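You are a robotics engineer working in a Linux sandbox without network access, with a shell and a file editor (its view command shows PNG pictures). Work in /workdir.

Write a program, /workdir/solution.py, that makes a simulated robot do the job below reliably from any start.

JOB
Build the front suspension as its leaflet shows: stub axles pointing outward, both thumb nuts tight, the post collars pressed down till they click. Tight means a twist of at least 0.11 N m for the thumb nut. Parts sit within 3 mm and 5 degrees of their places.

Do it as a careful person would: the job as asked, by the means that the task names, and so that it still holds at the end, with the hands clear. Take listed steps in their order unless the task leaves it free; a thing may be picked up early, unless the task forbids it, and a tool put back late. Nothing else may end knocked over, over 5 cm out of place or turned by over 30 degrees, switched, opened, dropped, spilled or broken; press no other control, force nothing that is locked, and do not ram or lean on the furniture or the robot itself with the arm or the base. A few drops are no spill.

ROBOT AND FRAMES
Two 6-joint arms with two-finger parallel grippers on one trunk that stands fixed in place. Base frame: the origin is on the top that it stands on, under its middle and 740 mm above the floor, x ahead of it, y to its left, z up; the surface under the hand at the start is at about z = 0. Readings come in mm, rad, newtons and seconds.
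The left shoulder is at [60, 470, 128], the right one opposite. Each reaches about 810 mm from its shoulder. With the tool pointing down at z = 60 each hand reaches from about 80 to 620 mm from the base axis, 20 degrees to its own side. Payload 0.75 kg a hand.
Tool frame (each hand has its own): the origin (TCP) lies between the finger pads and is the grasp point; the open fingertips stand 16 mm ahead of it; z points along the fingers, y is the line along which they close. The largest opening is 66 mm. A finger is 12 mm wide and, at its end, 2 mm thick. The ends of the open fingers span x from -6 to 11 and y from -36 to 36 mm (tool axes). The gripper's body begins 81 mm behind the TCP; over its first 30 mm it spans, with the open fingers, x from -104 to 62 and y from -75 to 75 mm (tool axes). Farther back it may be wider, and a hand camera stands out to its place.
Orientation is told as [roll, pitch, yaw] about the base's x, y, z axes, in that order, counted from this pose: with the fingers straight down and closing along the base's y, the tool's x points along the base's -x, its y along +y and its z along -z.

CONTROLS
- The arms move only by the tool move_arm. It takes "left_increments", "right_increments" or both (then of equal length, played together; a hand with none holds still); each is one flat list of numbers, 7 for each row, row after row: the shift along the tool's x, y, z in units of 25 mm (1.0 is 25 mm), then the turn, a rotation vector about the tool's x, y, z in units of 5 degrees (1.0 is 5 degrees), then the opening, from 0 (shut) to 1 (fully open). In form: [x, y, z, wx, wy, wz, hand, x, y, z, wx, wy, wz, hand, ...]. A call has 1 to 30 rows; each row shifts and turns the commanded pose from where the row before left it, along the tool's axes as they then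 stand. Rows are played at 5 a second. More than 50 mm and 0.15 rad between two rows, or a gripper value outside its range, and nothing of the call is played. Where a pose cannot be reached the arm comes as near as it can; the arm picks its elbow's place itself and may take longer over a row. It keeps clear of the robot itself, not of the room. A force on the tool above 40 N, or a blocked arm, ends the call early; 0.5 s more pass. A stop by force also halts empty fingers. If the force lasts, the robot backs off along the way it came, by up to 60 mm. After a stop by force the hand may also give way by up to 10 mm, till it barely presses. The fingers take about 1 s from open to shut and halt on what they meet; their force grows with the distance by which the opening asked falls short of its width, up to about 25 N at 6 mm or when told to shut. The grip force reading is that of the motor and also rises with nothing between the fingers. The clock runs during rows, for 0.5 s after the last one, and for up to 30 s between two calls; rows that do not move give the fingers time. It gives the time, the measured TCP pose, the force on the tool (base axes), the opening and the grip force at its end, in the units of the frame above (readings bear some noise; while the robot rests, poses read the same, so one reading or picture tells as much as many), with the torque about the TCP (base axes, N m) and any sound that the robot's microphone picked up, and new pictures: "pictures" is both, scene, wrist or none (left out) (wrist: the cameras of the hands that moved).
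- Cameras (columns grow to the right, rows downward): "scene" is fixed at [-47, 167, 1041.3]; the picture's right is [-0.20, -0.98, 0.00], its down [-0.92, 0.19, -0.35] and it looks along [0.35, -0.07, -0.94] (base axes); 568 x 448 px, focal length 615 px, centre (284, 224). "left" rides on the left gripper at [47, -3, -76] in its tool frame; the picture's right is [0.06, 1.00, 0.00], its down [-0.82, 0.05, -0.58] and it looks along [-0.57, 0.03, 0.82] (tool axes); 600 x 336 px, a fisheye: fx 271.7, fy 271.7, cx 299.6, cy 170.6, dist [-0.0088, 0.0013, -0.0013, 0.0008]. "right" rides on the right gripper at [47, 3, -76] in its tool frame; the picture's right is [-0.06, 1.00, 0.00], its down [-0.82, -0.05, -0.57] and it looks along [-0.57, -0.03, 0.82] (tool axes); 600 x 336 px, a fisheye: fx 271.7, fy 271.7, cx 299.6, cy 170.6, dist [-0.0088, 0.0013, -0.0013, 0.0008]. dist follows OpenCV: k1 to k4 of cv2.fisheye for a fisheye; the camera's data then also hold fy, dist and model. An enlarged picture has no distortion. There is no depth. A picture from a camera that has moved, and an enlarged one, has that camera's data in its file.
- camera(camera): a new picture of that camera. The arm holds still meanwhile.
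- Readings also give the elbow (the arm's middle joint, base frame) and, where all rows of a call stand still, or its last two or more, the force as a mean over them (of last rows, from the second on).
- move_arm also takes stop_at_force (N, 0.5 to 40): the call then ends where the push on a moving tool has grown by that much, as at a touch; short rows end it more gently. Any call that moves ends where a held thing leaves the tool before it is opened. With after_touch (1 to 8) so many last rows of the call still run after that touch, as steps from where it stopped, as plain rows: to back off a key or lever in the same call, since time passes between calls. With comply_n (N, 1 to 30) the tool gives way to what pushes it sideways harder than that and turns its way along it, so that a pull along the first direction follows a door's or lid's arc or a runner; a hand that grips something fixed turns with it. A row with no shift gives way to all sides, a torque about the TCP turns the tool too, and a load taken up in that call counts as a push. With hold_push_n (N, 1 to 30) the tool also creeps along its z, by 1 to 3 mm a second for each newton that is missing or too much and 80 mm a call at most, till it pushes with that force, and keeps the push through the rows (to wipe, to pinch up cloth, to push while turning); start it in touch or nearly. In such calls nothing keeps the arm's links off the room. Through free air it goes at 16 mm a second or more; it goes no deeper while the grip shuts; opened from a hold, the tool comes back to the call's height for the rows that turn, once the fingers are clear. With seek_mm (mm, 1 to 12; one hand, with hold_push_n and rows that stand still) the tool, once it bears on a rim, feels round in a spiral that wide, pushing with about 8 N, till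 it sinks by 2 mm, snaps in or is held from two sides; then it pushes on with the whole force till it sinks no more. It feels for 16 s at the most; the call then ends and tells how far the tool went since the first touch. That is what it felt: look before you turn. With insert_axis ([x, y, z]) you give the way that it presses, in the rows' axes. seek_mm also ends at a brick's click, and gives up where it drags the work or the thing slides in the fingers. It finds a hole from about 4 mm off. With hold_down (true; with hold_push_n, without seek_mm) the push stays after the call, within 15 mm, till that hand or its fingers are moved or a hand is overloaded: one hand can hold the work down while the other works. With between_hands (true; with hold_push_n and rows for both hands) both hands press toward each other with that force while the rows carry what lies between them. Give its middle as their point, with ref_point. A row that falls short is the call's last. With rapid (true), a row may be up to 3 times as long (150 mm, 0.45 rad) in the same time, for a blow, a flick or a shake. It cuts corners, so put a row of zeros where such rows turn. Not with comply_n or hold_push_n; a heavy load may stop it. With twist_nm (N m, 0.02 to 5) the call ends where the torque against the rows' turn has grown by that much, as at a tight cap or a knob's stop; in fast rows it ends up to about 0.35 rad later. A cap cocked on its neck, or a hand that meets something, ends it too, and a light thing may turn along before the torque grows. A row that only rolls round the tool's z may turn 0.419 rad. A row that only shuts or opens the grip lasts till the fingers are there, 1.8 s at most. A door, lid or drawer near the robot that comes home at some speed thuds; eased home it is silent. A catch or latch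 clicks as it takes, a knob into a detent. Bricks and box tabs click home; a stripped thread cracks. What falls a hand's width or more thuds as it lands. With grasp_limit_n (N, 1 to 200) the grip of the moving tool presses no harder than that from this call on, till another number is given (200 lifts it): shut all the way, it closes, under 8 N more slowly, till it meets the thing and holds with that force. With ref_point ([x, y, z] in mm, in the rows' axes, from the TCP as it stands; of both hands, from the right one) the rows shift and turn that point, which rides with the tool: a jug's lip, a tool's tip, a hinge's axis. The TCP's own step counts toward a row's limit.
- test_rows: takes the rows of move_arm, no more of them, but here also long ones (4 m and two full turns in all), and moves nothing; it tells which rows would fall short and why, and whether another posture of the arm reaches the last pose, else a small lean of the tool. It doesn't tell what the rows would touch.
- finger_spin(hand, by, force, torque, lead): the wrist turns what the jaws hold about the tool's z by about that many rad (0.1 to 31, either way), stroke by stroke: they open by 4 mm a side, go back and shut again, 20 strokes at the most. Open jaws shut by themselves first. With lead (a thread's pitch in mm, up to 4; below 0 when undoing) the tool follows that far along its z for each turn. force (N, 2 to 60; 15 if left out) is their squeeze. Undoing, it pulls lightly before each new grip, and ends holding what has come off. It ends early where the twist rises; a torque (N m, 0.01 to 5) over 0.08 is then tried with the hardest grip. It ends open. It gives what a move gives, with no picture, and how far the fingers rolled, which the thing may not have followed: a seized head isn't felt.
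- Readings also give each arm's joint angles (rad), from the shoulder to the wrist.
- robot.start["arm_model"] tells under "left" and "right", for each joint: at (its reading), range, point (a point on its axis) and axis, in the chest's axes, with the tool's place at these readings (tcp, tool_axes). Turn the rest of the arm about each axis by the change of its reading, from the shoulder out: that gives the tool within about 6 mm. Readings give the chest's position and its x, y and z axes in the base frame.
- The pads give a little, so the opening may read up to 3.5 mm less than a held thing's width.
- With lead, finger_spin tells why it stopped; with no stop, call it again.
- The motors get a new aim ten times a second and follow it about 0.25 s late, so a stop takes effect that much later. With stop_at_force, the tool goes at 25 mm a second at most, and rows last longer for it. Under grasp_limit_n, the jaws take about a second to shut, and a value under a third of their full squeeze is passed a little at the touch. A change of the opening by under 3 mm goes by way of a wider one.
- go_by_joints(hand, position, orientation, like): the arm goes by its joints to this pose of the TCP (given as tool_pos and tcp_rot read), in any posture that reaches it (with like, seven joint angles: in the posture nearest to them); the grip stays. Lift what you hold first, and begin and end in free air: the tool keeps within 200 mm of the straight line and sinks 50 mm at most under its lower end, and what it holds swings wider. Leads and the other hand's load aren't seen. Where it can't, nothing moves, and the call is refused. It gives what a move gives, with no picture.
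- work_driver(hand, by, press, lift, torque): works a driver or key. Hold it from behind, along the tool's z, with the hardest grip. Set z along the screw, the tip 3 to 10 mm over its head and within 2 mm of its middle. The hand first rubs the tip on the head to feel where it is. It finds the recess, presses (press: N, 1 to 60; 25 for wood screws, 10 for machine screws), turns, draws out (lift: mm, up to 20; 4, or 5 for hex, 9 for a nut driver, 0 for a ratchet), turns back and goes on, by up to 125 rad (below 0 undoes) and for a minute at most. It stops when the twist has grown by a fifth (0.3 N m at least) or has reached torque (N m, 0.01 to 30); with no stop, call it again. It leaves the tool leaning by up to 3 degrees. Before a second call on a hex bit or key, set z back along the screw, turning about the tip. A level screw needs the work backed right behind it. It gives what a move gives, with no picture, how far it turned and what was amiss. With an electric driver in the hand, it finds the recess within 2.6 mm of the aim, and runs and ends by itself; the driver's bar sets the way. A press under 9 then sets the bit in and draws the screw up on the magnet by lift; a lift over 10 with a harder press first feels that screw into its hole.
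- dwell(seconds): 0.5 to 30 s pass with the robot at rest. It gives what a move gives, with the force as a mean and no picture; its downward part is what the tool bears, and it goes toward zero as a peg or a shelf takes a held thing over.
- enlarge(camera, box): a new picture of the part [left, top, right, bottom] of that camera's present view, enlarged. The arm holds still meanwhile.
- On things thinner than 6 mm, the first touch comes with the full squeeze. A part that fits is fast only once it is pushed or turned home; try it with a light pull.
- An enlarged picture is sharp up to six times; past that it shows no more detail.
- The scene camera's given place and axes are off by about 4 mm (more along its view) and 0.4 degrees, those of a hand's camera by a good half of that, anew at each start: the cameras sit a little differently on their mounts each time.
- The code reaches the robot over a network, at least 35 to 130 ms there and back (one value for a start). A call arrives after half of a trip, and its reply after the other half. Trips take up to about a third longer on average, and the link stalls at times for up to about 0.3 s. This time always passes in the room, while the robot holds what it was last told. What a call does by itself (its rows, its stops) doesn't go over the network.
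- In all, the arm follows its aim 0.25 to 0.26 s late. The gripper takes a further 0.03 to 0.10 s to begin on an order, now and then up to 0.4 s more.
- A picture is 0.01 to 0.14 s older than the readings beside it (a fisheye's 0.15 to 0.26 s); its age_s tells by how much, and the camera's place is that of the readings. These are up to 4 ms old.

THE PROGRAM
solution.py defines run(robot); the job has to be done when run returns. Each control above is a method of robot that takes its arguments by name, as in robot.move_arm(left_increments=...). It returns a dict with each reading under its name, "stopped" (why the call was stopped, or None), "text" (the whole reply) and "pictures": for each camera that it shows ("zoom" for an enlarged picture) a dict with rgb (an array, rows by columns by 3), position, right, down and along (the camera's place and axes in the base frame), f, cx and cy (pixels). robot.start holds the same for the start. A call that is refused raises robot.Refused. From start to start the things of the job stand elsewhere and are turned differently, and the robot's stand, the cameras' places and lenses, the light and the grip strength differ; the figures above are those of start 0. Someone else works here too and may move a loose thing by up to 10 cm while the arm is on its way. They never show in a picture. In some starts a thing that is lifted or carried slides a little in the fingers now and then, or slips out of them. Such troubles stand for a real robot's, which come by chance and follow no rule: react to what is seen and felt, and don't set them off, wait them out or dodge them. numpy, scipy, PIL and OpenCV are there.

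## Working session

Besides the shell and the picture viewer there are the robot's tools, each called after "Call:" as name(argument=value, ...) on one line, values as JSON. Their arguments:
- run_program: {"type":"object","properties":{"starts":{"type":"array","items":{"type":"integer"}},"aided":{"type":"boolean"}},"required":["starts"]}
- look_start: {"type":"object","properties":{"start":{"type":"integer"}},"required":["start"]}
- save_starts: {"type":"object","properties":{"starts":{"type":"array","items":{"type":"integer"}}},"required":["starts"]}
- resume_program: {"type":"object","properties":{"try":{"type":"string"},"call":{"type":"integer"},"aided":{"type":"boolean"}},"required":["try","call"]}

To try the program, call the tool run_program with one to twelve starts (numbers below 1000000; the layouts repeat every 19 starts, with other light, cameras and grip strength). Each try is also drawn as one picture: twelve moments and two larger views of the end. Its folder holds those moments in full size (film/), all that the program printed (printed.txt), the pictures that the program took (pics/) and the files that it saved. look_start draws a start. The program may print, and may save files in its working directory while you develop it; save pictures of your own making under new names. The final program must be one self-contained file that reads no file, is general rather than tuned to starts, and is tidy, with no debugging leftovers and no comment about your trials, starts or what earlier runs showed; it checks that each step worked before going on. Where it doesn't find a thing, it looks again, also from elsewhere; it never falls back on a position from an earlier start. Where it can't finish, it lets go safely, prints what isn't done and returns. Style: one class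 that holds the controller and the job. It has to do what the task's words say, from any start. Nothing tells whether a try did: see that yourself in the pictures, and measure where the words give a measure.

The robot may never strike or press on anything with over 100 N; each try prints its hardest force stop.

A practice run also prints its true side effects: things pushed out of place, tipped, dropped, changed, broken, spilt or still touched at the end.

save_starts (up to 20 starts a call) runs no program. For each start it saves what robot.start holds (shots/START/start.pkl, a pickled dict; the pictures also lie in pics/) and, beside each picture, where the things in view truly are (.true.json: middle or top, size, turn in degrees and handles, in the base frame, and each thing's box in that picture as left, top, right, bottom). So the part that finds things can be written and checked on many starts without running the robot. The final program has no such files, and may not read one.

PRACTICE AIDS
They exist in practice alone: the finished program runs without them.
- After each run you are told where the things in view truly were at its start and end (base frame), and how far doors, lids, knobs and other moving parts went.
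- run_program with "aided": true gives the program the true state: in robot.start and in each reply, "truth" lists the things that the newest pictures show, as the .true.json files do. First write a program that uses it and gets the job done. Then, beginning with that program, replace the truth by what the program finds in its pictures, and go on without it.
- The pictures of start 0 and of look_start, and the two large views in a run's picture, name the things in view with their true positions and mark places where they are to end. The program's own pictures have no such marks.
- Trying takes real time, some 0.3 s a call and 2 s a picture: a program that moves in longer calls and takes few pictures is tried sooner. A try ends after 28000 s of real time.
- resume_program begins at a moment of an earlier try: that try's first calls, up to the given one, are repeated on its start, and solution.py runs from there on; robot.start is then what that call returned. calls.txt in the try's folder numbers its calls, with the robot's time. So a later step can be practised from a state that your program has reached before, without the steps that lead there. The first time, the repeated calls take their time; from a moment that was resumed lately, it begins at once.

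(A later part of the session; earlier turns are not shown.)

Call:
run_program(starts=[100,101,102,106,107,109,111,112,114,115,116,118])

```text
start 100: the program ran to its end; ended at 1890 s after 1106 calls; force stops 0; side effects: none; picture: runs/033_start100/film.png
truly, at the start (base frame, mm): riser block middle [373.0, 160.0, 4.0], turned 20.0 degrees; lower wishbone middle [169.0, 284.0, 23.0], turned -168.0 degrees; left steering block middle [107.0, 128.0, 9.0], turned 49.0 degrees; kingpin spring middle [389.0, -68.0, 6.0], turned 109.0 degrees; upper wishbone middle [354.0, 262.0, 4.0], turned 58.0 degrees; riser block middle [211.0, -251.0, 4.0], turned 171.0 degrees; lower wishbone middle [264.0, 109.0, 23.0], turned -139.0 degrees; right steering block middle [335.0, -175.0, 9.0], turned -171.0 degrees; kingpin spring middle [175.0, 148.0, 6.0], turned 177.0 degrees; upper wishbone middle [326.0, -272.0, 4.0], turned -59.0 degrees; cross brace middle [457.0, -231.0, 4.0], turned 170.0 degrees; foam bumper middle [316.0, 392.0, 11.0], turned -161.0 degrees; bumper plate middle [462.0, -334.0, 4.0], turned -149.0 degrees; thumb nut middle [61.0, 68.0, 6.0], turned -23.0 degrees; post collar middle [177.0, -76.0, 5.0], turned -58.0 degrees; thumb nut middle [233.0, -131.0, 6.0], turned -178.0 degrees
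truly, at the end (base frame, mm): riser block middle [317.0, 34.0, 27.0], turned 90.0 degrees; lower wishbone middle [317.0, -43.0, 53.0], turned -90.0 degrees; left steering block middle [329.0, 100.0, 47.0], turned -90.0 degrees; kingpin spring middle [317.0, -72.0, 59.0], turned 68.0 degrees; upper wishbone middle [317.0, 63.0, 70.0], turned 90.0 degrees; riser block middle [317.0, -14.0, 27.0], turned 90.0 degrees; lower wishbone middle [317.0, 63.0, 53.0], turned 90.0 degrees; right steering block middle [329.0, -80.0, 47.0], turned -91.0 degrees; kingpin spring middle [317.0, 91.0, 59.0], turned 57.0 degrees; upper wishbone middle [317.0, -43.0, 70.0], turned -90.0 degrees; cross brace middle [333.0, 10.0, 78.0], turned -90.0 degrees; foam bumper middle [252.0, 10.0, 34.0], turned -90.0 degrees; bumper plate middle [255.0, 10.0, 49.0], turned -90.0 degrees; thumb nut middle [333.0, -14.0, 87.0], turned 60.0 degrees; post collar middle [255.0, -20.0, 58.0], turned -150.0 degrees; thumb nut middle [333.0, 34.0, 87.0], turned -163.0 degrees
The front suspension is built.
wall 3646 cpu 136

start 101: the program ran to its end; ended at 2208 s after 1255 calls; force stops 0; side effects: none; picture: runs/033_start101/film.png
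truly, at the start (base frame, mm): riser block middle [263.0, -8.0, 4.0], turned -23.0 degrees; lower wishbone middle [381.0, 169.0, 23.0], turned 118.0 degrees; left steering block middle [273.0, 381.0, 9.0], turned -45.0 degrees; kingpin spring middle [160.0, 206.0, 6.0], turned -21.0 degrees; upper wishbone middle [263.0, 208.0, 4.0], turned 108.0 degrees; riser block middle [443.0, -50.0, 4.0], turned -129.0 degrees; lower wishbone middle [62.0, -111.0, 23.0], turned -133.0 degrees; right steering block middle [325.0, 84.0, 9.0], turned -52.0 degrees; kingpin spring middle [455.0, 0.0, 6.0], turned -17.0 degrees; upper wishbone middle [320.0, -302.0, 4.0], turned -83.0 degrees; cross brace middle [164.0, -174.0, 4.0], turned 171.0 degrees; foam bumper middle [457.0, 280.0, 11.0], turned -17.0 degrees; bumper plate middle [368.0, -135.0, 4.0], turned 168.0 degrees; thumb nut middle [152.0, 58.0, 6.0], turned 94.0 degrees; post collar middle [194.0, 87.0, 5.0], turned -62.0 degrees; thumb nut middle [338.0, -196.0, 6.0], turned 164.0 degrees
truly, at the end (base frame, mm): riser block middle [367.0, 34.0, 27.0], turned 90.0 degrees; lower wishbone middle [367.0, 63.0, 53.0], turned 90.0 degrees; left steering block middle [380.0, 100.0, 47.0], turned -90.0 degrees; kingpin spring middle [366.0, -72.0, 59.0], turned 24.0 degrees; upper wishbone middle [367.0, 63.0, 70.0], turned 90.0 degrees; riser block middle [367.0, -14.0, 27.0], turned 90.0 degrees; lower wishbone middle [367.0, -43.0, 53.0], turned -90.0 degrees; right steering block middle [379.0, -80.0, 47.0], turned -90.0 degrees; kingpin spring middle [368.0, 92.0, 59.0], turned -76.0 degrees; upper wishbone middle [367.0, -43.0, 70.0], turned -90.0 degrees; cross brace middle [383.0, 10.0, 78.0], turned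 -90.0 degrees; foam bumper middle [302.0, 10.0, 34.0], turned -90.0 degrees; bumper plate middle [305.0, 10.0, 49.0], turned -90.0 degrees; thumb nut middle [383.0, 34.0, 87.0], turned 74.0 degrees; post collar middle [305.0, -20.0, 58.0], turned -152.0 degrees; thumb nut middle [383.0, -14.0, 87.0], turned -94.0 degrees
The front suspension is built.
wall 4221 cpu 195

start 102: the program ran to its end; ended at 1813 s after 1082 calls; force stops 0; side effects: none; picture: runs/033_start102/film.png
truly, at the start (base frame, mm): riser block middle [269.0, 125.0, 4.0], turned 120.0 degrees; lower wishbone middle [455.0, -40.0, 23.0], turned -99.0 degrees; left steering block middle [386.0, -70.0, 9.0], turned -114.0 degrees; kingpin spring middle [307.0, 303.0, 6.0], turned -159.0 degrees; upper wishbone middle [314.0, 204.0, 4.0], turned 122.0 degrees; riser block middle [165.0, -27.0, 4.0], turned -48.0 degrees; lower wishbone middle [171.0, -168.0, 23.0], turned 160.0 degrees; right steering block middle [326.0, -135.0, 9.0], turned -89.0 degrees; kingpin spring middle [300.0, -85.0, 6.0], turned 12.0 degrees; upper wishbone middle [347.0, -244.0, 4.0], turned -89.0 degrees; cross brace middle [441.0, -184.0, 4.0], turned -158.0 degrees; foam bumper middle [418.0, 379.0, 11.0], turned -150.0 degrees; bumper plate middle [394.0, 130.0, 4.0], turned -3.0 degrees; thumb nut middle [203.0, 217.0, 6.0], turned -65.0 degrees; post collar middle [220.0, 90.0, 5.0], turned 143.0 degrees; thumb nut middle [235.0, -100.0, 6.0], turned -89.0 degrees
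truly, at the end (base frame, mm): riser block middle [367.0, 34.0, 27.0], turned 90.0 degrees; lower wishbone middle [367.0, 63.0, 53.0], turned 90.0 degrees; left steering block middle [379.0, 100.0, 47.0], turned -89.0 degrees; kingpin spring middle [367.0, -72.0, 59.0], turned -108.0 degrees; upper wishbone middle [367.0, 63.0, 70.0], turned 90.0 degrees; riser block middle [367.0, -14.0, 27.0], turned -90.0 degrees; lower wishbone middle [367.0, -43.0, 53.0], turned -90.0 degrees; right steering block middle [379.0, -80.0, 47.0], turned -90.0 degrees; kingpin spring middle [367.0, 91.0, 59.0], turned -59.0 degrees; upper wishbone middle [367.0, -43.0, 70.0], turned -90.0 degrees; cross brace middle [383.0, 10.0, 78.0], turned 90.0 degrees; foam bumper middle [302.0, 10.0, 34.0], turned -90.0 degrees; bumper plate middle [305.0, 10.0, 49.0], turned -90.0 degrees; thumb nut middle [383.0, 34.0, 87.0], turned -94.0 degrees; post collar middle [305.0, -20.0, 58.0], turned 55.0 degrees; thumb nut middle [383.0, -14.0, 87.0], turned -17.0 degrees
The front suspension is built.
wall 3436 cpu 149

start 106: the program ran to its end; ended at 1656 s after 970 calls; force stops 0; side effects: none; picture: runs/033_start106/film.png
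truly, at the start (base frame, mm): riser block middle [208.0, 87.0, 4.0], turned 154.0 degrees; lower wishbone middle [378.0, 284.0, 23.0], turned -131.0 degrees; left steering block middle [220.0, 385.0, 9.0], turned 85.0 degrees; kingpin spring middle [414.0, 155.0, 6.0], turned -27.0 degrees; upper wishbone middle [288.0, 363.0, 4.0], turned 90.0 degrees; riser block middle [285.0, 28.0, 4.0], turned 121.0 degrees; lower wishbone middle [195.0, -202.0, 23.0], turned 6.0 degrees; right steering block middle [194.0, -117.0, 9.0], turned -132.0 degrees; kingpin spring middle [391.0, -146.0, 6.0], turned 56.0 degrees; upper wishbone middle [321.0, -105.0, 4.0], turned -75.0 degrees; cross brace middle [108.0, 27.0, 4.0], turned -152.0 degrees; foam bumper middle [447.0, 422.0, 11.0], turned 12.0 degrees; bumper plate middle [380.0, 84.0, 4.0], turned 93.0 degrees; thumb nut middle [75.0, 172.0, 6.0], turned -160.0 degrees; post collar middle [240.0, 274.0, 5.0], turned 175.0 degrees; thumb nut middle [156.0, 86.0, 6.0], turned 149.0 degrees
truly, at the end (base frame, mm): riser block middle [317.0, 185.0, 27.0], turned -90.0 degrees; lower wishbone middle [317.0, 213.0, 53.0], turned 90.0 degrees; left steering block middle [329.0, 250.0, 47.0], turned -90.0 degrees; kingpin spring middle [317.0, 242.0, 59.0], turned -33.0 degrees; upper wishbone middle [317.0, 213.0, 70.0], turned 90.0 degrees; riser block middle [317.0, 136.0, 27.0], turned -90.0 degrees; lower wishbone middle [317.0, 107.0, 53.0], turned -90.0 degrees; right steering block middle [329.0, 70.0, 47.0], turned -90.0 degrees; kingpin spring middle [316.0, 77.0, 59.0], turned 106.0 degrees; upper wishbone middle [317.0, 108.0, 70.0], turned -90.0 degrees; cross brace middle [333.0, 160.0, 78.0], turned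 90.0 degrees; foam bumper middle [252.0, 160.0, 34.0], turned -90.0 degrees; bumper plate middle [255.0, 160.0, 49.0], turned 90.0 degrees; thumb nut middle [333.0, 136.0, 87.0], turned 154.0 degrees; post collar middle [255.0, 190.0, 58.0], turned 87.0 degrees; thumb nut middle [333.0, 184.0, 87.0], turned 128.0 degrees
The front suspension is built.
wall 3040 cpu 153

start 107: the program ran to its end; ended at 1686 s after 951 calls; force stops 0; side effects: none; picture: runs/033_start107/film.png
truly, at the start (base frame, mm): riser block middle [189.0, 200.0, 4.0], turned 78.0 degrees; lower wishbone middle [162.0, 340.0, 23.0], turned 136.0 degrees; left steering block middle [262.0, -137.0, 9.0], turned -90.0 degrees; kingpin spring middle [79.0, 53.0, 6.0], turned 128.0 degrees; upper wishbone middle [329.0, 237.0, 4.0], turned 110.0 degrees; riser block middle [409.0, -201.0, 4.0], turned -30.0 degrees; lower wishbone middle [62.0, -160.0, 23.0], turned -88.0 degrees; right steering block middle [204.0, -216.0, 9.0], turned 76.0 degrees; kingpin spring middle [208.0, -4.0, 6.0], turned -140.0 degrees; upper wishbone middle [280.0, -236.0, 4.0], turned -119.0 degrees; cross brace middle [535.0, -204.0, 4.0], turned -178.0 degrees; foam bumper middle [312.0, 365.0, 11.0], turned -67.0 degrees; bumper plate middle [369.0, -125.0, 4.0], turned 155.0 degrees; thumb nut middle [135.0, 45.0, 6.0], turned 78.0 degrees; post collar middle [166.0, 80.0, 5.0], turned -66.0 degrees; thumb nut middle [98.0, -85.0, 6.0], turned -63.0 degrees
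truly, at the end (base frame, mm): riser block middle [317.0, 84.0, 27.0], turned 90.0 degrees; lower wishbone middle [317.0, 113.0, 53.0], turned 90.0 degrees; left steering block middle [329.0, 150.0, 47.0], turned -91.0 degrees; kingpin spring middle [317.0, -21.0, 59.0], turned -173.0 degrees; upper wishbone middle [317.0, 113.0, 70.0], turned 90.0 degrees; riser block middle [317.0, 36.0, 27.0], turned -90.0 degrees; lower wishbone middle [317.0, 7.0, 53.0], turned -90.0 degrees; right steering block middle [329.0, -29.0, 47.0], turned -90.0 degrees; kingpin spring middle [317.0, 142.0, 59.0], turned 90.0 degrees; upper wishbone middle [317.0, 8.0, 70.0], turned -90.0 degrees; cross brace middle [333.0, 60.0, 78.0], turned -90.0 degrees; foam bumper middle [252.0, 60.0, 34.0], turned -90.0 degrees; bumper plate middle [255.0, 60.0, 49.0], turned 90.0 degrees; thumb nut middle [333.0, 84.0, 87.0], turned 61.0 degrees; post collar middle [255.0, 30.0, 58.0], turned -152.0 degrees; thumb nut middle [333.0, 36.0, 87.0], turned -97.0 degrees
The front suspension is built.
wall 2838 cpu 126

start 109: the program ran to its end; ended at 1699 s after 959 calls; force stops 0; side effects: none; picture: runs/033_start109/film.png
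truly, at the start (base frame, mm): riser block middle [309.0, 135.0, 4.0], turned -15.0 degrees; lower wishbone middle [275.0, 348.0, 23.0], turned 47.0 degrees; left steering block middle [463.0, 186.0, 9.0], turned 27.0 degrees; kingpin spring middle [477.0, -17.0, 6.0], turned -178.0 degrees; upper wishbone middle [377.0, 346.0, 4.0], turned 108.0 degrees; riser block middle [285.0, 252.0, 4.0], turned 112.0 degrees; lower wishbone middle [165.0, -204.0, 23.0], turned 124.0 degrees; right steering block middle [391.0, -262.0, 9.0], turned 121.0 degrees; kingpin spring middle [298.0, 45.0, 6.0], turned 166.0 degrees; upper wishbone middle [463.0, -117.0, 4.0], turned -94.0 degrees; cross brace middle [114.0, 3.0, 4.0], turned -2.0 degrees; foam bumper middle [581.0, 368.0, 11.0], turned -21.0 degrees; bumper plate middle [352.0, -78.0, 4.0], turned 166.0 degrees; thumb nut middle [336.0, 239.0, 6.0], turned -64.0 degrees; post collar middle [275.0, -3.0, 5.0], turned -80.0 degrees; thumb nut middle [262.0, -78.0, 6.0], turned -62.0 degrees
truly, at the end (base frame, mm): riser block middle [417.0, 84.0, 27.0], turned 90.0 degrees; lower wishbone middle [417.0, 113.0, 53.0], turned 90.0 degrees; left steering block middle [428.0, 151.0, 47.0], turned -89.0 degrees; kingpin spring middle [417.0, -22.0, 59.0], turned -92.0 degrees; upper wishbone middle [417.0, 113.0, 70.0], turned 90.0 degrees; riser block middle [417.0, 36.0, 27.0], turned 90.0 degrees; lower wishbone middle [417.0, 7.0, 53.0], turned -90.0 degrees; right steering block middle [429.0, -29.0, 47.0], turned -90.0 degrees; kingpin spring middle [417.0, 143.0, 59.0], turned 49.0 degrees; upper wishbone middle [417.0, 8.0, 70.0], turned -90.0 degrees; cross brace middle [433.0, 60.0, 78.0], turned -90.0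 degrees; foam bumper middle [352.0, 60.0, 34.0], turned -90.0 degrees; bumper plate middle [355.0, 60.0, 49.0], turned -90.0 degrees; thumb nut middle [433.0, 84.0, 87.0], turned -103.0 degrees; post collar middle [355.0, 30.0, 58.0], turned -177.0 degrees; thumb nut middle [433.0, 36.0, 87.0], turned -47.0 degrees
The front suspension is built.
wall 2934 cpu 133

start 111: the program ran to its end; ended at 2117 s after 1135 calls; force stops 0; side effects: none; picture: runs/033_start111/film.png
truly, at the start (base frame, mm): riser block middle [206.0, 287.0, 4.0], turned -76.0 degrees; lower wishbone middle [1.0, 191.0, 23.0], turned -138.0 degrees; left steering block middle [230.0, 382.0, 9.0], turned -46.0 degrees; kingpin spring middle [357.0, 27.0, 6.0], turned 178.0 degrees; upper wishbone middle [118.0, 224.0, 4.0], turned 56.0 degrees; riser block middle [197.0, -184.0, 4.0], turned 3.0 degrees; lower wishbone middle [111.0, -167.0, 23.0], turned 139.0 degrees; right steering block middle [422.0, -262.0, 9.0], turned 113.0 degrees; kingpin spring middle [301.0, -81.0, 6.0], turned -81.0 degrees; upper wishbone middle [257.0, -282.0, 4.0], turned -80.0 degrees; cross brace middle [299.0, -157.0, 4.0], turned 109.0 degrees; foam bumper middle [256.0, 193.0, 11.0], turned -95.0 degrees; bumper plate middle [362.0, -135.0, 4.0], turned 104.0 degrees; thumb nut middle [67.0, 31.0, 6.0], turned -64.0 degrees; post collar middle [165.0, 95.0, 5.0], turned -70.0 degrees; thumb nut middle [99.0, -76.0, 6.0], turned -41.0 degrees
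truly, at the end (base frame, mm): riser block middle [267.0, -14.0, 27.0], turned -90.0 degrees; lower wishbone middle [267.0, -43.0, 53.0], turned -90.0 degrees; left steering block middle [279.0, 100.0, 47.0], turned -90.0 degrees; kingpin spring middle [266.0, 92.0, 59.0], turned 171.0 degrees; upper wishbone middle [267.0, 63.0, 70.0], turned 90.0 degrees; riser block middle [267.0, 34.0, 27.0], turned -90.0 degrees; lower wishbone middle [267.0, 63.0, 53.0], turned 90.0 degrees; right steering block middle [279.0, -80.0, 47.0], turned -90.0 degrees; kingpin spring middle [267.0, -72.0, 59.0], turned -15.0 degrees; upper wishbone middle [267.0, -43.0, 70.0], turned -90.0 degrees; cross brace middle [283.0, 10.0, 78.0], turned -90.0 degrees; foam bumper middle [202.0, 10.0, 34.0], turned -90.0 degrees; bumper plate middle [205.0, 10.0, 49.0], turned 90.0 degrees; thumb nut middle [283.0, -14.0, 87.0], turned 77.0 degrees; post collar middle [205.0, 40.0, 58.0], turned -152.0 degrees; thumb nut middle [283.0, 34.0, 87.0], turned -56.0 degrees
The front suspension is built.
wall 3416 cpu 326

start 112: the program ran to its end; ended at 1556 s after 932 calls; force stops 0; side effects: none; picture: runs/033_start112/film.png
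truly, at the start (base frame, mm): riser block middle [292.0, -101.0, 4.0], turned -30.0 degrees; lower wishbone middle [302.0, 179.0, 23.0], turned 18.0 degrees; left steering block middle [161.0, 298.0, 9.0], turned 106.0 degrees; kingpin spring middle [255.0, 102.0, 6.0], turned 5.0 degrees; upper wishbone middle [378.0, 321.0, 4.0], turned 100.0 degrees; riser block middle [142.0, -146.0, 4.0], turned 89.0 degrees; lower wishbone middle [174.0, -289.0, 23.0], turned -175.0 degrees; right steering block middle [396.0, -131.0, 9.0], turned -83.0 degrees; kingpin spring middle [548.0, -241.0, 6.0], turned -148.0 degrees; upper wishbone middle [387.0, -246.0, 4.0], turned -114.0 degrees; cross brace middle [264.0, -182.0, 4.0], turned 162.0 degrees; foam bumper middle [475.0, 401.0, 11.0], turned -60.0 degrees; bumper plate middle [475.0, -343.0, 4.0], turned 43.0 degrees; thumb nut middle [151.0, 34.0, 6.0], turned 158.0 degrees; post collar middle [187.0, 92.0, 5.0], turned -68.0 degrees; thumb nut middle [342.0, -131.0, 6.0], turned -61.0 degrees
truly, at the end (base frame, mm): riser block middle [367.0, 34.0, 27.0], turned 90.0 degrees; lower wishbone middle [367.0, 63.0, 53.0], turned 90.0 degrees; left steering block middle [379.0, 100.0, 47.0], turned -90.0 degrees; kingpin spring middle [367.0, 91.0, 59.0], turned -142.0 degrees; upper wishbone middle [367.0, -43.0, 70.0], turned -90.0 degrees; riser block middle [367.0, -14.0, 27.0], turned 90.0 degrees; lower wishbone middle [367.0, -43.0, 53.0], turned -90.0 degrees; right steering block middle [378.0, -80.0, 47.0], turned -90.0 degrees; upper wishbone middle [367.0, 63.0, 70.0], turned 90.0 degrees; cross brace middle [383.0, 10.0, 78.0], turned -90.0 degrees; foam bumper middle [302.0, 10.0, 34.0], turned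 -90.0 degrees; bumper plate middle [305.0, 10.0, 49.0], turned 90.0 degrees; thumb nut middle [383.0, -14.0, 87.0], turned -132.0 degrees; post collar middle [305.0, 40.0, 58.0], turned -155.0 degrees; thumb nut middle [383.0, 34.0, 87.0], turned -32.0 degrees; post collar middle [305.0, -20.0, 58.0], turned -36.0 degrees
The front suspension is built.
wall 2808 cpu 132

start 114: the program ran to its end; ended at 1605 s after 890 calls; force stops 0; side effects: none; picture: runs/033_start114/film.png
truly, at the start (base frame, mm): riser block middle [455.0, -25.0, 4.0], turned -156.0 degrees; lower wishbone middle [97.0, 193.0, 23.0], turned -140.0 degrees; left steering block middle [449.0, 202.0, 9.0], turned -7.0 degrees; kingpin spring middle [272.0, 158.0, 6.0], turned 146.0 degrees; upper wishbone middle [241.0, 309.0, 4.0], turned 114.0 degrees; riser block middle [167.0, 46.0, 4.0], turned 73.0 degrees; lower wishbone middle [147.0, -146.0, 23.0], turned 80.0 degrees; right steering block middle [376.0, 252.0, 9.0], turned -177.0 degrees; kingpin spring middle [225.0, -118.0, 6.0], turned 126.0 degrees; upper wishbone middle [301.0, -81.0, 4.0], turned -94.0 degrees; cross brace middle [382.0, -6.0, 4.0], turned 152.0 degrees; foam bumper middle [364.0, 453.0, 11.0], turned -143.0 degrees; bumper plate middle [447.0, -138.0, 4.0], turned 63.0 degrees; thumb nut middle [311.0, 254.0, 6.0], turned 179.0 degrees; post collar middle [233.0, 127.0, 5.0], turned 0.0 degrees; thumb nut middle [213.0, -5.0, 6.0], turned -18.0 degrees
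truly, at the end (base frame, mm): lower wishbone middle [367.0, 163.0, 53.0], turned 90.0 degrees; left steering block middle [379.0, 201.0, 47.0], turned -90.0 degrees; kingpin spring middle [367.0, 193.0, 59.0], turned 40.0 degrees; upper wishbone middle [367.0, 163.0, 70.0], turned 90.0 degrees; riser block middle [367.0, 86.0, 27.0], turned 90.0 degrees; lower wishbone middle [366.0, 57.0, 53.0], turned -90.0 degrees; right steering block middle [378.0, 20.0, 47.0], turned -92.0 degrees; kingpin spring middle [366.0, 29.0, 59.0], turned -152.0 degrees; upper wishbone middle [367.0, 57.0, 70.0], turned -90.0 degrees; cross brace middle [383.0, 110.0, 78.0], turned 90.0 degrees; foam bumper middle [302.0, 110.0, 34.0], turned -90.0 degrees; bumper plate middle [305.0, 110.0, 49.0], turned -90.0 degrees; thumb nut middle [383.0, 134.0, 87.0], turned 147.0 degrees; post collar middle [305.0, 140.0, 58.0], turned -90.0 degrees; thumb nut middle [383.0, 86.0, 87.0], turned -49.0 degrees; post collar middle [305.0, 80.0, 58.0], turned 4.0 degrees
The front suspension is built.
wall 2772 cpu 127

start 115: the program ran to its end; ended at 1484 s after 864 calls; force stops 0; side effects: none; picture: runs/033_start115/film.png
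truly, at the start (base frame, mm): riser block middle [461.0, 72.0, 4.0], turned -92.0 degrees; lower wishbone middle [383.0, 167.0, 23.0], turned -116.0 degrees; left steering block middle [174.0, 99.0, 9.0], turned 27.0 degrees; kingpin spring middle [350.0, 357.0, 6.0], turned -80.0 degrees; upper wishbone middle [269.0, 225.0, 4.0], turned 73.0 degrees; riser block middle [165.0, 20.0, 4.0], turned 65.0 degrees; lower wishbone middle [91.0, -141.0, 23.0], turned -38.0 degrees; right steering block middle [368.0, -159.0, 9.0], turned -44.0 degrees; kingpin spring middle [279.0, -68.0, 6.0], turned 45.0 degrees; upper wishbone middle [217.0, -172.0, 4.0], turned -117.0 degrees; cross brace middle [397.0, -327.0, 4.0], turned -57.0 degrees; foam bumper middle [530.0, 319.0, 11.0], turned 16.0 degrees; bumper plate middle [457.0, -60.0, 4.0], turned -65.0 degrees; thumb nut middle [226.0, 39.0, 6.0], turned -109.0 degrees; post collar middle [278.0, 136.0, 5.0], turned -107.0 degrees; thumb nut middle [180.0, -94.0, 6.0], turned -98.0 degrees
truly, at the end (base frame, mm): riser block middle [367.0, 34.0, 27.0], turned 90.0 degrees; lower wishbone middle [367.0, 63.0, 53.0], turned 90.0 degrees; left steering block middle [379.0, 100.0, 47.0], turned -90.0 degrees; kingpin spring middle [367.0, -71.0, 59.0], turned -38.0 degrees; upper wishbone middle [367.0, 63.0, 70.0], turned 90.0 degrees; riser block middle [367.0, -14.0, 27.0], turned 90.0 degrees; lower wishbone middle [367.0, -43.0, 53.0], turned -90.0 degrees; right steering block middle [379.0, -80.0, 47.0], turned -90.0 degrees; kingpin spring middle [367.0, 92.0, 59.0], turned -105.0 degrees; upper wishbone middle [367.0, -42.0, 70.0], turned -90.0 degrees; cross brace middle [383.0, 10.0, 78.0], turned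 90.0 degrees; foam bumper middle [302.0, 10.0, 34.0], turned -90.0 degrees; bumper plate middle [305.0, 10.0, 49.0], turned -90.0 degrees; thumb nut middle [383.0, 34.0, 87.0], turned 94.0 degrees; post collar middle [305.0, -20.0, 58.0], turned 150.0 degrees; thumb nut middle [383.0, -14.0, 87.0], turned -76.0 degrees
The front suspension is built.
wall 2608 cpu 138

start 116: the program ran to its end; ended at 1626 s after 935 calls; force stops 0; side effects: none; picture: runs/033_start116/film.png
truly, at the start (base frame, mm): riser block middle [266.0, 117.0, 4.0], turned 97.0 degrees; lower wishbone middle [355.0, 218.0, 23.0], turned 158.0 degrees; left steering block middle [166.0, 111.0, 9.0], turned 115.0 degrees; kingpin spring middle [236.0, 205.0, 6.0], turned 102.0 degrees; upper wishbone middle [316.0, 359.0, 4.0], turned 63.0 degrees; riser block middle [164.0, -37.0, 4.0], turned -20.0 degrees; lower wishbone middle [136.0, -125.0, 23.0], turned 99.0 degrees; right steering block middle [419.0, -73.0, 9.0], turned 110.0 degrees; kingpin spring middle [265.0, 16.0, 6.0], turned -48.0 degrees; upper wishbone middle [343.0, -164.0, 4.0], turned -94.0 degrees; cross brace middle [454.0, -209.0, 4.0], turned 86.0 degrees; foam bumper middle [441.0, 273.0, 11.0], turned -82.0 degrees; bumper plate middle [306.0, -36.0, 4.0], turned 12.0 degrees; thumb nut middle [211.0, 260.0, 6.0], turned -87.0 degrees; post collar middle [222.0, 44.0, 5.0], turned -105.0 degrees; thumb nut middle [181.0, 41.0, 6.0], turned -27.0 degrees
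truly, at the end (base frame, mm): riser block middle [367.0, 135.0, 27.0], turned 90.0 degrees; lower wishbone middle [366.0, 163.0, 53.0], turned 90.0 degrees; left steering block middle [378.0, 200.0, 47.0], turned -91.0 degrees; kingpin spring middle [366.0, 192.0, 59.0], turned -15.0 degrees; upper wishbone middle [367.0, 163.0, 70.0], turned 90.0 degrees; riser block middle [367.0, 86.0, 27.0], turned 90.0 degrees; lower wishbone middle [367.0, 57.0, 53.0], turned -90.0 degrees; right steering block middle [378.0, 20.0, 47.0], turned -91.0 degrees; kingpin spring middle [367.0, 28.0, 59.0], turned 172.0 degrees; upper wishbone middle [367.0, 57.0, 70.0], turned -90.0 degrees; cross brace middle [382.0, 110.0, 78.0], turned -90.0 degrees; foam bumper middle [302.0, 110.0, 34.0], turned -90.0 degrees; bumper plate middle [305.0, 110.0, 49.0], turned -90.0 degrees; thumb nut middle [383.0, 134.0, 87.0], turned -109.0 degrees; post collar middle [305.0, 80.0, 58.0], turned 165.0 degrees; thumb nut middle [383.0, 86.0, 87.0], turned -55.0 degrees
The front suspension is built.
wall 2759 cpu 140

start 118: the program ran to its end; ended at 1612 s after 953 calls; force stops 0; side effects: none; picture: runs/033_start118/film.png
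truly, at the start (base frame, mm): riser block middle [273.0, 192.0, 4.0], turned 109.0 degrees; lower wishbone middle [37.0, 244.0, 23.0], turned -89.0 degrees; left steering block middle [104.0, 210.0, 9.0], turned -127.0 degrees; kingpin spring middle [334.0, -107.0, 6.0], turned 98.0 degrees; upper wishbone middle [296.0, 363.0, 4.0], turned 58.0 degrees; riser block middle [194.0, -5.0, 4.0], turned 18.0 degrees; lower wishbone middle [269.0, -89.0, 23.0], turned -106.0 degrees; right steering block middle [388.0, -80.0, 9.0], turned 131.0 degrees; kingpin spring middle [424.0, -278.0, 6.0], turned 172.0 degrees; upper wishbone middle [236.0, -209.0, 4.0], turned -68.0 degrees; cross brace middle [360.0, -179.0, 4.0], turned -76.0 degrees; foam bumper middle [463.0, 381.0, 11.0], turned -100.0 degrees; bumper plate middle [412.0, -198.0, 4.0], turned 90.0 degrees; thumb nut middle [281.0, 279.0, 6.0], turned 8.0 degrees; post collar middle [201.0, 90.0, 5.0], turned 74.0 degrees; thumb nut middle [95.0, -98.0, 6.0], turned -19.0 degrees
truly, at the end (base frame, mm): riser block middle [317.0, 84.0, 27.0], turned 90.0 degrees; lower wishbone middle [317.0, 7.0, 53.0], turned -90.0 degrees; left steering block middle [328.0, 151.0, 47.0], turned -89.0 degrees; kingpin spring middle [317.0, 142.0, 59.0], turned 38.0 degrees; upper wishbone middle [316.0, 113.0, 70.0], turned 90.0 degrees; riser block middle [317.0, 36.0, 27.0], turned 90.0 degrees; lower wishbone middle [317.0, 113.0, 53.0], turned 90.0 degrees; right steering block middle [329.0, -30.0, 47.0], turned -90.0 degrees; kingpin spring middle [318.0, -22.0, 59.0], turned -134.0 degrees; upper wishbone middle [317.0, 8.0, 70.0], turned -90.0 degrees; cross brace middle [333.0, 60.0, 78.0], turned -90.0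 degrees; foam bumper middle [252.0, 60.0, 34.0], turned -90.0 degrees; bumper plate middle [255.0, 60.0, 49.0], turned 90.0 degrees; thumb nut middle [333.0, 84.0, 87.0], turned -12.0 degrees; post collar middle [255.0, 90.0, 58.0], turned -12.0 degrees; thumb nut middle [333.0, 36.0, 87.0], turned -60.0 degrees
The front suspension is built.
wall 3067 cpu 138
```

```bash
cd /workdir; python sm.py runs/033_*; for f in runs/033_*/log.txt; do echo $f $(grep " grasp " $f | awk '{print $NF}' | sort -n | awk '{a[NR]=$1} END{print a[int(NR/2)]}'); done
```

```text
== runs/033_start100
srv176 | 176 riblge | 227 riblge | 275 lowig lowige | 354 lowigeeee | 438 lestge | 488 ristge | 536 kispgeg | 607 kispgeg | 678 upwige | 722 upwige | 771 crbrgeee | 841 thnugeee tlsssssssssSwTwwwTwwt | 1193 thnuge trsssssssssSwwwwwwwwwwwww trSwwwwwwwwttwt | 1685 fobuge | 1740 buplge | 1788 pocoge *snap | 1837 pocoge *snap
== runs/033_start101
srv287 | 287 CLR bupl>g riblge | 391 riblge | 452 lowigee | 518 lowige | 572 lestge | 618 rist>g ristge | 702 kispge | 754 kisp>g kispge | 834 upwige | 883 upwige | 929 crbrge | 980 thnu LOST(thumb nut is not where it was) srv1001 thnugee tlssssssssSwwwwwwwwtwtt | 1363 thnuge trsssssssssSwwwwwwww STOP(left)wwwww trSwwwwwwwwttt | 1911 fobuge | 1982 buplge | 2026 pocoge *snap | 2079 pocoge *snapgg
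== runs/033_start102
srv158 | 158 CLR lest>g CLR bupl>g riblge | 279 riblge | 329 lowi>g lowige | 415 lowige | 462 lest>g lestge | 550 ristgeeeeee | 642 kispge | 698 kisp>g kispge | 787 upwige | 833 upwige | 877 crbrge | 927 thnu LOST(thumb nut is not where it was) srv947 thnuge tlsssssssssSwwwwwwwwwttt | 1288 thnuge trsssssssssSwwwwwwwwttt | 1623 fobuge | 1681 buplge | 1721 pocoge *snap | 1761 pocoge *snap
== runs/033_start106
srv199 | 199 CLR bupl>g riblge | 293 riblge | 346 lowige | 394 lowi> LOST(lower wishbone is not where it was) srv414 lowi>g lowi lowige | 496 lestge | 548 ristgee | 608 kispge | 656 kispge | 713 upwige | 760 upwi>g upwigee | 842 crbrge | 887 thnuge tlsssssssssSwwwTTT | 1166 thnuge tlsssssssssSwwTwwTT | 1455 fobugee | 1512 buplge | 1554 pocoge *snap | 1596 pocoge *snap *pop *snapg
== runs/033_start107
srv164 | 164 riblge | 218 riblge | 284 lowi>g lowige | 376 lowige | 429 lest>g lestgee | 537 ristgee | 604 kispge | 667 kispge | 725 upwige | 770 upwigeee | 849 crbr>g crbrge | 936 thnuge tlsssssssssSwTTT | 1208 thnuge tlsssssssssSTTT | 1480 fobuge | 1530 buplge | 1586 pocoge *snap | 1634 pocoge *snap
== runs/033_start109
srv163 | 163 CLR kisp>g riblgee | 261 riblge | 307 lowige | 354 lowi>g lowige | 440 lest LOST(left steering block is not where it was) srv463 lestgee | 519 ristgee | 581 kispge | 620 kispge | 666 upwi>g upwige | 745 upwige | 808 crbrge | 858 thnugeeee tlsssssssssSTTT | 1148 thnuge tlsssssssssSTTwT | 1447 fobuge | 1500 buplge | 1548 pocoge *snap | 1592 pocoge *snapgg
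== runs/033_start111
srv161 | 161 CLR kisp> LOST(kingpin spring is not where it was) srv181 riblge | 233 riblge | 282 lowigeeeeee | 381 lowige | 431 lestge | 470 ristge | 527 kispge | 581 kispge | 632 upwige | 674 upwige | 725 crbrg STOP(left) LOST(cross brace slipped out of the hand) loc1 crbrge | 825 thnuge tlsssssssssSTTT | 1084 thnu>g thnuge tlsssssssssSTTT | 1377 fobuge | 1426 bupl LOST(bumper plate is not where it was) srv1811'bumper plate' loc2 R(right 4.6 20.0 15 0)g loc1 buplge | 1959 pocoge *snap | 2004 pocoge *snap *popg *snapg
== runs/033_start112
srv156 | 156 riblge | 215 riblge | 261 lowige | 308 lowige | 361 lestge | 408 ristge | 450 kispgeg | 523 kispgeg | 591 upwi>g upwi LOST(upper wishbone is not where it was) srv639 upwige | 691 upwigeee | 752 crbrge | 802 thnuge tlsssssssssSwTTT | 1070 thnugeeee trsssssssssSwwTTT | 1366 fobuge | 1415 buplge | 1459 pocoge *snap | 1508 pocoge *snap
== runs/033_start114
srv170 | 170 CLR crbr>g riblge | 266 riblgee | 318 lowige | 369 lowi>g lowige | 453 lestge | 504 ristge | 558 kispge | 616 kispge | 667 upwige | 712 upwige | 758 crbr>g crbrge | 837 thnuge tlsssssssssSTTT | 1118 thnuge tlsssssssssSwwTTT | 1368 fobuge | 1423 bupl>g buplge | 1512 pocoge *snap | 1559 pocoge *snap
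== runs/033_start115
srv177 | 177 riblgee | 247 riblge | 300 lowige | 354 lowi LOST(lower wishbone is not where it was) srv375 lowige | 421 lestge | 473 ristge | 522 kispge | 582 kisp>g kispge | 661 upwige | 708 upwige | 756 crbrge | 798 thnuge tlsssssssssSTTT | 1046 thnuge trsssssssssSTTT | 1290 fobuge | 1345 buplge | 1396 pocoge *snap | 1438 pocoge *snap
== runs/033_start116
srv144 | 144 riblg STOP(left) LOST(riser block slipped out of the hand) loc3 riblge | 253 riblge | 296 lowigee | 356 lowi>g lowige | 439 lestge | 487 ristge | 542 kispgeg | 626 kispgeg | 706 upwige | 755 upwi>g upwige | 841 crbr>g crbrge | 930 thnuge tlsssssssssSTTT | 1175 thnuge tlsssssssssSTTT | 1429 fobuge | 1476 buplge | 1526 pocoge *snap | 1574 pocoge *snap
== runs/033_start118
srv175 | 175 riblge | 228 ribl LOST(riser block is not where it was) srv243 riblge | 290 lowige | 346 lowi>g lowige | 431 lestge | 472 ristge | 526 kispge | 581 kispge | 634 upwige | 677 upwigee | 732 crbrge | 776 thnuge tlsssssssssSwwwwTwTwt | 1102 thnuge tlsssssssssSwwwwwwwwttt | 1417 fobugee | 1482 buplge | 1528 pocoge *snap | 1568 pocoge *snap
runs/033_start100/log.txt 26.00
runs/033_start101/log.txt 23.80
runs/033_start102/log.txt 23.10
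runs/033_start106/log.txt 21.90
runs/033_start107/log.txt 30.00
runs/033_start109/log.txt 33.00
runs/033_start111/log.txt 33.10
runs/033_start112/log.txt 22.80
runs/033_start114/log.txt 33.00
runs/033_start115/log.txt 32.90
runs/033_start116/log.txt 32.80
runs/033_start118/log.txt 21.00
```

```bash
cd /workdir; ls dev; cat dev/x_torq.py; ls -d runs/02[5-9]* runs/030* | tr '\n' ' '; grep "pinch\|stroke" runs/033_start100/log.txt | awk '$1>1400 && $1<1690' | cut -c1-120 | paste - - | awk '{$2="";$3="";$4=""; print}' | cut -c1-170
```

```text
base.py
hooks.py
kin.py
models.py
x_build.py
x_close.py
x_col.py
x_drop.py
x_drop2.py
x_fric.py
x_gbj.py
x_nut.py
x_nut2.py
x_nut3.py
x_survey.py
x_torq.py
x_yaw.py
def nut_truth(b, arm, seat):
    r = b.robot.camera(camera=arm.side)
    L = [t for t in r['truth'] if t['name'] == 'thumb nut' and norm(np.array(t['centre'][:2]) - seat[:2, 3]) < 12]
    return (L[0]['yaw'], L[0]['centre'][2]) if L else None
def one(b, arm, seat, tool, angle, pace, tw, press=False, start=None):
    b.steer(arm, tool, PINCH[None], 1.0, 1.5, tries=4)
    b.set_opening(arm, 0)
    t, axes, points = chain(arm, arm.q)
    easy = np.r_[(arm.q - arm.band.mean(0))[:2], arm.command[2:5]]
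    b.play(arm, [np.r_[easy - press * PRESS * rates(axes, points, t[:3, 3])[2, :5], arm.command[5]]] * 2)
    q0, t0 = arm.q[5], b.reply[arm.side + '_torque'][2]
    goal = np.r_[arm.command[:5], arm.command[5] + arm.sense * angle]
    count = int(np.ceil(angle / pace)); rows = []
    for arm.command in np.linspace(arm.command, goal, count + 1)[1:][:30]:
        aim = chain(arm, arm.command)[0]; step = twist_of(inv(arm.aim) @ aim)
        rows += [*step[:3] / 25, *step[3:] / rad(5), arm.opening]; arm.aim = aim
    r = b.call('move_arm', **{arm.side + '_increments': [round(float(v), 7) for v in rows]}, **({'twist_nm': tw} if tw else {}))
    t1, lag, w, g = r[arm.side + '_torque'][2], arm.command[5] - arm.q[5], arm.width, r[arm.side + '_gripper_force']
    if r['stopped']: b.anchor(arm)
    b.play(arm, [np.r_[easy, arm.q[5]]] * 2)
    at = apply(inv(seat) @ true_tool(arm, arm.q), PINCH); dq = arm.q[5] - q0
    b.set_opening(arm, 28)
    say('WR', 'pace', pace, 'tw', '%.3f' % (tw or 0), 'stop', bool(r['stopped']), 'rolled %.2f T %.3f->%.3f lag %.4f' % (dq, t0, t1, lag), 'w', w, g, at, 'nut', nut_truth(b, arm, seat))
    b.roll(arm, -STROKE, 0.4)
    return bool(r['stopped'])
def tighten(self, step):
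    b = self
    arm = min(self.arms, key=lambda arm: self.nut_hold(arm, self.seat_of(step))[0] + 0.2 * (arm is not self.active))
    q = self.nut_hold(arm, self.seat_of(step))[1]
    self.activate(arm)
    self.travel(arm, (self.raised(arm, q, step.seat[2, 3] + 24) or [q])[-1], rest=3, width=28)
    drift = self.sight_drift(arm, step)
    seat = self.dbg = drift @ self.seat_of(step)
    tool = true_tool(arm, self.nut_hold(arm, seat)[1])
    self.guide(arm, shifted(tool, Z * 14), speed=8, rest=2)
    self.guide(arm, tool, speed=5, rest=2, free=False)
    for _ in range(8): one(b, arm, seat, tool, 4.19, 0.14, 0.06, True)
    for _ in range(12):
        if one(b, arm, seat, tool, 1.2, 0.04, 0.03, True): break
    for tw in (0.03, 0.05, 0.07, 0.09, 0.10, 0.11, 0.12, 0.13, 0.15, 0.17): one(b, arm, seat, tool, 0.6, 0.02, tw)
    for pace in (0.02, 0.05, 0.05, 0.1, 0.1, 0.2, 0.2, 0.4, 0.4): one(b, arm, seat, tool, 0.6, pace, None)
    self.glide(arm, self.raised(arm, arm.q, seat[2, 3] + step.entry + 8), speed=12, rest=3)
Dev.tighten = tighten
def body(b):
    b.do(next(s for s in b.steps if s.kind is NUT))
def run(robot): main(robot, body, '/workdir/runs/029_start73/st/466.pkl')
runs/025_start39 runs/026_start58 runs/026_start64 runs/027_start64 runs/028_start36 runs/028_start46 runs/028_start49 runs/028_start50 runs/028_start52 runs/028_start55 runs/028_start58 runs/028_start64 runs/029_start59 runs/029_start60 runs/029_start62 runs/029_start63 runs/029_start65 runs/029_start66 runs/029_start67 runs/029_start70 runs/029_start72 runs/029_start73 runs/029_start74 runs/029_start75 runs/030_start73 1408    stroke [-2. 1.06 9.27] 0.49 14.90 0.14 False 1412 117 c805 v106 pinch [-1.43 -0.05 8.16] 14.90 25.80
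1420    stroke [-1.19 0.7 7.95] 0.49 14.90 0.14 False 1423 117 c811 v106 pinch [-1.54 -0.01 7.67] 14.90 26.60
1431    stroke [-1.2 0.79 7.95] 0.49 14.90 0.14 False 1434 117 c817 v106 pinch [-1.65 0.01 7.78] 14.90 26.40
1442    stroke [-1.18 0.62 7.84] 0.49 14.90 0.14 False 1446 117 c823 v106 pinch [-1.43 -0. 7.86] 14.90 26.10
1453    stroke [-1.9 1.33 8.07] 0.49 14.90 0.14 False 1456 117 c829 v106 pinch [-1.33 -0.1 7.96] 14.90 25.90
1464    stroke [-1.08 0.49 8.33] 0.49 14.90 0.14 False 1468 117 c835 v106 pinch [-1. -0.09 6.73] 14.90 26.30
1475    stroke [-1.9 1.13 7.26] 0.49 14.90 0.14 False 1478 117 c841 v106 pinch [-1.33 -0.01 7.66] 14.90 26.30
1486    stroke [-2.29 1.22 7.97] 0.48 14.90 0.14 False 1489 118 c847 v106 pinch [-1.23 -0.01 8.06] 14.90 26.60
1496    stroke [-1.51 0.83 8.47] 0.48 14.90 0.12 False 1499 118 c853 v106 pinch [-1.33 0.08 8.56] 14.90 26.20
1506    stroke [-1.88 0.64 8.75] 0.48 14.90 0.12 False 1509 118 c859 v106 pinch [-1.42 0.19 8.66] 14.90 26.40
1515    stroke [-1.7 0.75 8.26] 0.48 14.90 0.12 False 1518 118 c865 v106 pinch [-1.52 0.19 8.56] 14.90 26.00
1524    stroke [-1.59 0.85 8.66] 0.48 14.90 0.12 False 1527 118 c871 v106 pinch [-1.12 -0.07 8.65] 14.90 25.30
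1534    stroke [-2.08 0.94 9.46] 0.48 14.90 0.12 False 1547 119 c885 v108 pinch [-0.15 0.19 6.97] 14.90 26.30
1552    stroke [-3.75 2.47 6.35] 0.53 14.90 0.08 True 1558 119 c894 v108 pinch [-2.3 0.29 6.64] 14.90 26.50
1564    stroke [-3.91 2.16 7.42] 0.49 14.90 0.14 False 1570 119 c902 v108 pinch [-1.13 0.14 8.78] 14.90 26.20
1576    stroke [-1.12 0.7 8.88] 0.49 14.90 0.14 False 1583 119 c910 v108 pinch [-1.89 -0.07 8.22] 14.90 26.40
1589    stroke [-3.51 1.94 8.51] 0.50 14.90 0.14 False 1593 119 c916 v108 pinch [-1.86 0.25 7.8 ] 14.90 25.80
1599    stroke [-3.92 1.95 8.82] 0.49 14.90 0.14 False 1604 119 c923 v108 pinch [-0.76 0.19 8.09] 14.90 26.20
1610    stroke [-2.33 1.13 8.11] 0.49 14.90 0.14 False 1613 119 c929 v108 pinch [-2.09 0.09 8.42] 14.90 25.50
1619    stroke [-3.92 2.21 8.83] 0.49 14.90 0.14 False 1625 119 c937 v108 pinch [-0.44 -0.03 6.87] 14.90 25.90
1632    stroke [0.5 0.04 7.63] 0.50 14.50 0.14 False 1638 119 c945 v108 pinch [-1.08 0.2 7.31] 14.90 26.00
1644    stroke [-2.03 1.16 9.2 ] 0.49 14.90 0.14 False 1649 119 c952 v108 pinch [-1.87 0.02 8.4 ] 14.90 25.50
1653    stroke [-2.17 0.16 8.41] 0.07 14.90 0.12 True 1656 119 c959 v108 pinch [-2.4 0.13 9.24] 14.90 25.90
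1660    stroke [-2.59 0.34 9.24] 0.08 14.90 0.12 True 1666 120 c968 v108 pinch [-0.66 0.08 9.19] 14.90 26.20
1672    stroke [-1.43 1.07 9.49] 0.49 14.90 0.12 False 1676 120 c974 v108 pinch [-1.76 0.08 9. ] 14.90 25.90
1680    stroke [-2.08 0.26 9.02] 0.08 14.90 0.12 True
```

```bash
cd /workdir; for f in runs/030_*/log.txt; do echo $f; grep -v "pinch\|STOP\|grip \|sink\|engage\|chassis\|plan\|inspect\|check\|SAVED\|base\|grasp" $f | tail -42 | cut -c1-210; break; done
```

```text
runs/030_start73/log.txt
 847   4 c509 v5 WR pace 0.14 tw 0.060 stop False rolled -4.18 T 0.010->0.050 lag -0.0082 w 14.70 22.90 [1.14 0.26 6.13] nut (88.0, 92.0)
 867   4 c517 v5 WR pace 0.14 tw 0.060 stop False rolled -4.18 T 0.010->0.050 lag -0.0105 w 14.70 22.80 [0.95 0.2  7.25] nut (-152.0, 91.0)
 881   4 c524 v5 WR pace 0.14 tw 0.060 stop False rolled -4.18 T 0.000->0.030 lag -0.0100 w 14.70 23.20 [0.63 0.41 6.55] nut (-32.0, 91.0)
 900   4 c531 v5 WR pace 0.14 tw 0.060 stop False rolled -4.18 T 0.020->0.060 lag -0.0103 w 14.70 22.90 [0.89 0.43 6.57] nut (88.0, 90.0)
 918   4 c538 v5 WR pace 0.14 tw 0.060 stop False rolled -4.18 T 0.010->0.020 lag -0.0149 w 14.70 22.60 [0.66 0.43 6.86] nut (-152.0, 90.0)
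 932   4 c545 v5 WR pace 0.14 tw 0.060 stop False rolled -4.19 T 0.010->0.000 lag -0.0080 w 14.70 23.00 [0.83 0.64 6.36] nut (-32.0, 89.0)
 949   4 c552 v5 WR pace 0.14 tw 0.060 stop False rolled -4.18 T -0.010->0.050 lag -0.0157 w 14.70 22.40 [1.28 0.3  7.26] nut (90.0, 88.0)
 965   4 c560 v5 WR pace 0.14 tw 0.060 stop False rolled -4.18 T 0.000->0.040 lag -0.0092 w 14.70 22.90 [-0.4   0.5   8.04] nut (-150.0, 88.0)
 984   4 c568 v5 WR pace 0.04 tw 0.030 stop False rolled -1.19 T 0.020->0.020 lag -0.0111 w 14.70 23.30 [-0.    0.47  7.33] nut (142.0, 88.0)
1005   5 c577 v5 WR pace 0.04 tw 0.030 stop False rolled -1.19 T -0.010->0.030 lag -0.0107 w 14.70 22.90 [-1.17  0.56  7.95] nut (77.0, 88.0)
1023   5 c585 v5 WR pace 0.04 tw 0.030 stop False rolled -1.19 T -0.020->0.030 lag -0.0065 w 14.70 23.10 [-0.23  0.42  7.14] nut (16.0, 88.0)
1038   5 c594 v5 WR pace 0.04 tw 0.030 stop True rolled -0.60 T 0.000->-0.010 lag -0.6067 w 14.70 22.60 [-1.8  -0.37  8.73] nut (-9.0, 87.0)
1056   5 c603 v5 WR pace 0.02 tw 0.030 stop True rolled -0.45 T 0.030->-0.090 lag -0.1437 w 14.70 23.10 [-0.31  0.04  8.71] nut (-31.0, 87.0)
1071   5 c612 v5 WR pace 0.02 tw 0.050 stop True rolled -0.32 T 0.010->-0.050 lag -0.2804 w 14.70 22.60 [-0.29  0.07  9.23] nut (-48.0, 87.0)
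1082   5 c623 v5 WR pace 0.02 tw 0.070 stop True rolled -0.03 T -0.030->-0.010 lag -0.5734 w 15.00 22.90 [0.01 0.26 9.54] nut (-50.0, 87.0)
1101   5 c634 v5 WR pace 0.02 tw 0.090 stop True rolled -0.42 T 0.000->-0.060 lag -0.1804 w 14.70 22.90 [-2.21 -1.22  8.79] nut (-54.0, 87.0)
1112   5 c643 v5 WR pace 0.02 tw 0.100 stop True rolled -0.10 T 0.000->-0.030 lag -0.4954 w 15.00 22.80 [0.6  1.04 7.77] nut (-58.0, 87.0)
1129   6 c652 v5 WR pace 0.02 tw 0.110 stop False rolled -0.59 T 0.000->0.160 lag -0.0117 w 14.70 22.70 [-0.8  -0.09  8.63] nut (-65.0, 87.0)
1140   6 c660 v5 WR pace 0.02 tw 0.120 stop True rolled -0.17 T 0.010->-0.030 lag -0.4280 w 14.70 22.60 [-1.19 -0.95  9.5 ] nut (-66.0, 87.0)
1161   6 c670 v5 WR pace 0.02 tw 0.130 stop False rolled -0.60 T 0.000->0.100 lag -0.0082 w 14.40 22.70 [-4.05 -1.52  9.67] nut (-69.0, 87.0)
1176   6 c681 v5 WR pace 0.02 tw 0.150 stop True rolled -0.18 T -0.050->0.000 lag -0.4151 w 14.70 22.90 [-0.57 -0.21  8.02] nut (-70.0, 87.0)
1194   6 c689 v5 WR pace 0.02 tw 0.170 stop False rolled -0.58 T 0.000->0.160 lag -0.0128 w 14.10 22.90 [-4.14 -1.53 10.27] nut (-71.0, 87.0)
1208   6 c698 v5 WR pace 0.02 tw 0.000 stop False rolled -0.59 T -0.020->0.070 lag -0.0073 w 14.40 23.00 [-3.45 -1.08  8.5 ] nut (-73.0, 87.0)
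1220   6 c707 v5 WR pace 0.05 tw 0.000 stop False rolled -0.58 T 0.000->0.110 lag -0.0140 w 14.40 23.00 [-3.28 -0.93  7.26] nut (-73.0, 87.0)
1228   6 c714 v5 WR pace 0.05 tw 0.000 stop False rolled -0.59 T 0.020->0.050 lag -0.0025 w 14.70 22.80 [1.5  0.97 7.75] nut (-74.0, 87.0)
1236   6 c722 v5 WR pace 0.10 tw 0.000 stop False rolled -0.59 T -0.010->0.170 lag -0.0143 w 14.40 23.40 [-3.33 -1.12  9.48] nut (-74.0, 87.0)
1247   6 c731 v5 WR pace 0.10 tw 0.000 stop False rolled -0.59 T -0.050->0.080 lag -0.0089 w 15.00 23.20 [2.   1.26 6.7 ] nut (-74.0, 87.0)
1255   7 c739 v5 WR pace 0.20 tw 0.000 stop False rolled -0.59 T 0.030->0.110 lag -0.0104 w 13.80 22.50 [-4.26 -1.57  9.08] nut (-74.0, 87.0)
1262   7 c747 v5 WR pace 0.20 tw 0.000 stop False rolled -0.59 T -0.070->0.100 lag -0.0075 w 15.00 23.10 [1.2  0.88 7.55] nut (-74.0, 87.0)
1275   7 c758 v5 WR pace 0.40 tw 0.000 stop False rolled -0.58 T 0.050->0.140 lag -0.0153 w 14.40 22.50 [-3.58 -1.19  9.08] nut (-75.0, 87.0)
1287   7 c769 v5 WR pace 0.40 tw 0.000 stop False rolled -0.59 T 0.010->0.050 lag -0.0092 w 14.40 22.80 [-3.22 -0.89  7.49] nut (-76.0, 87.0)
```

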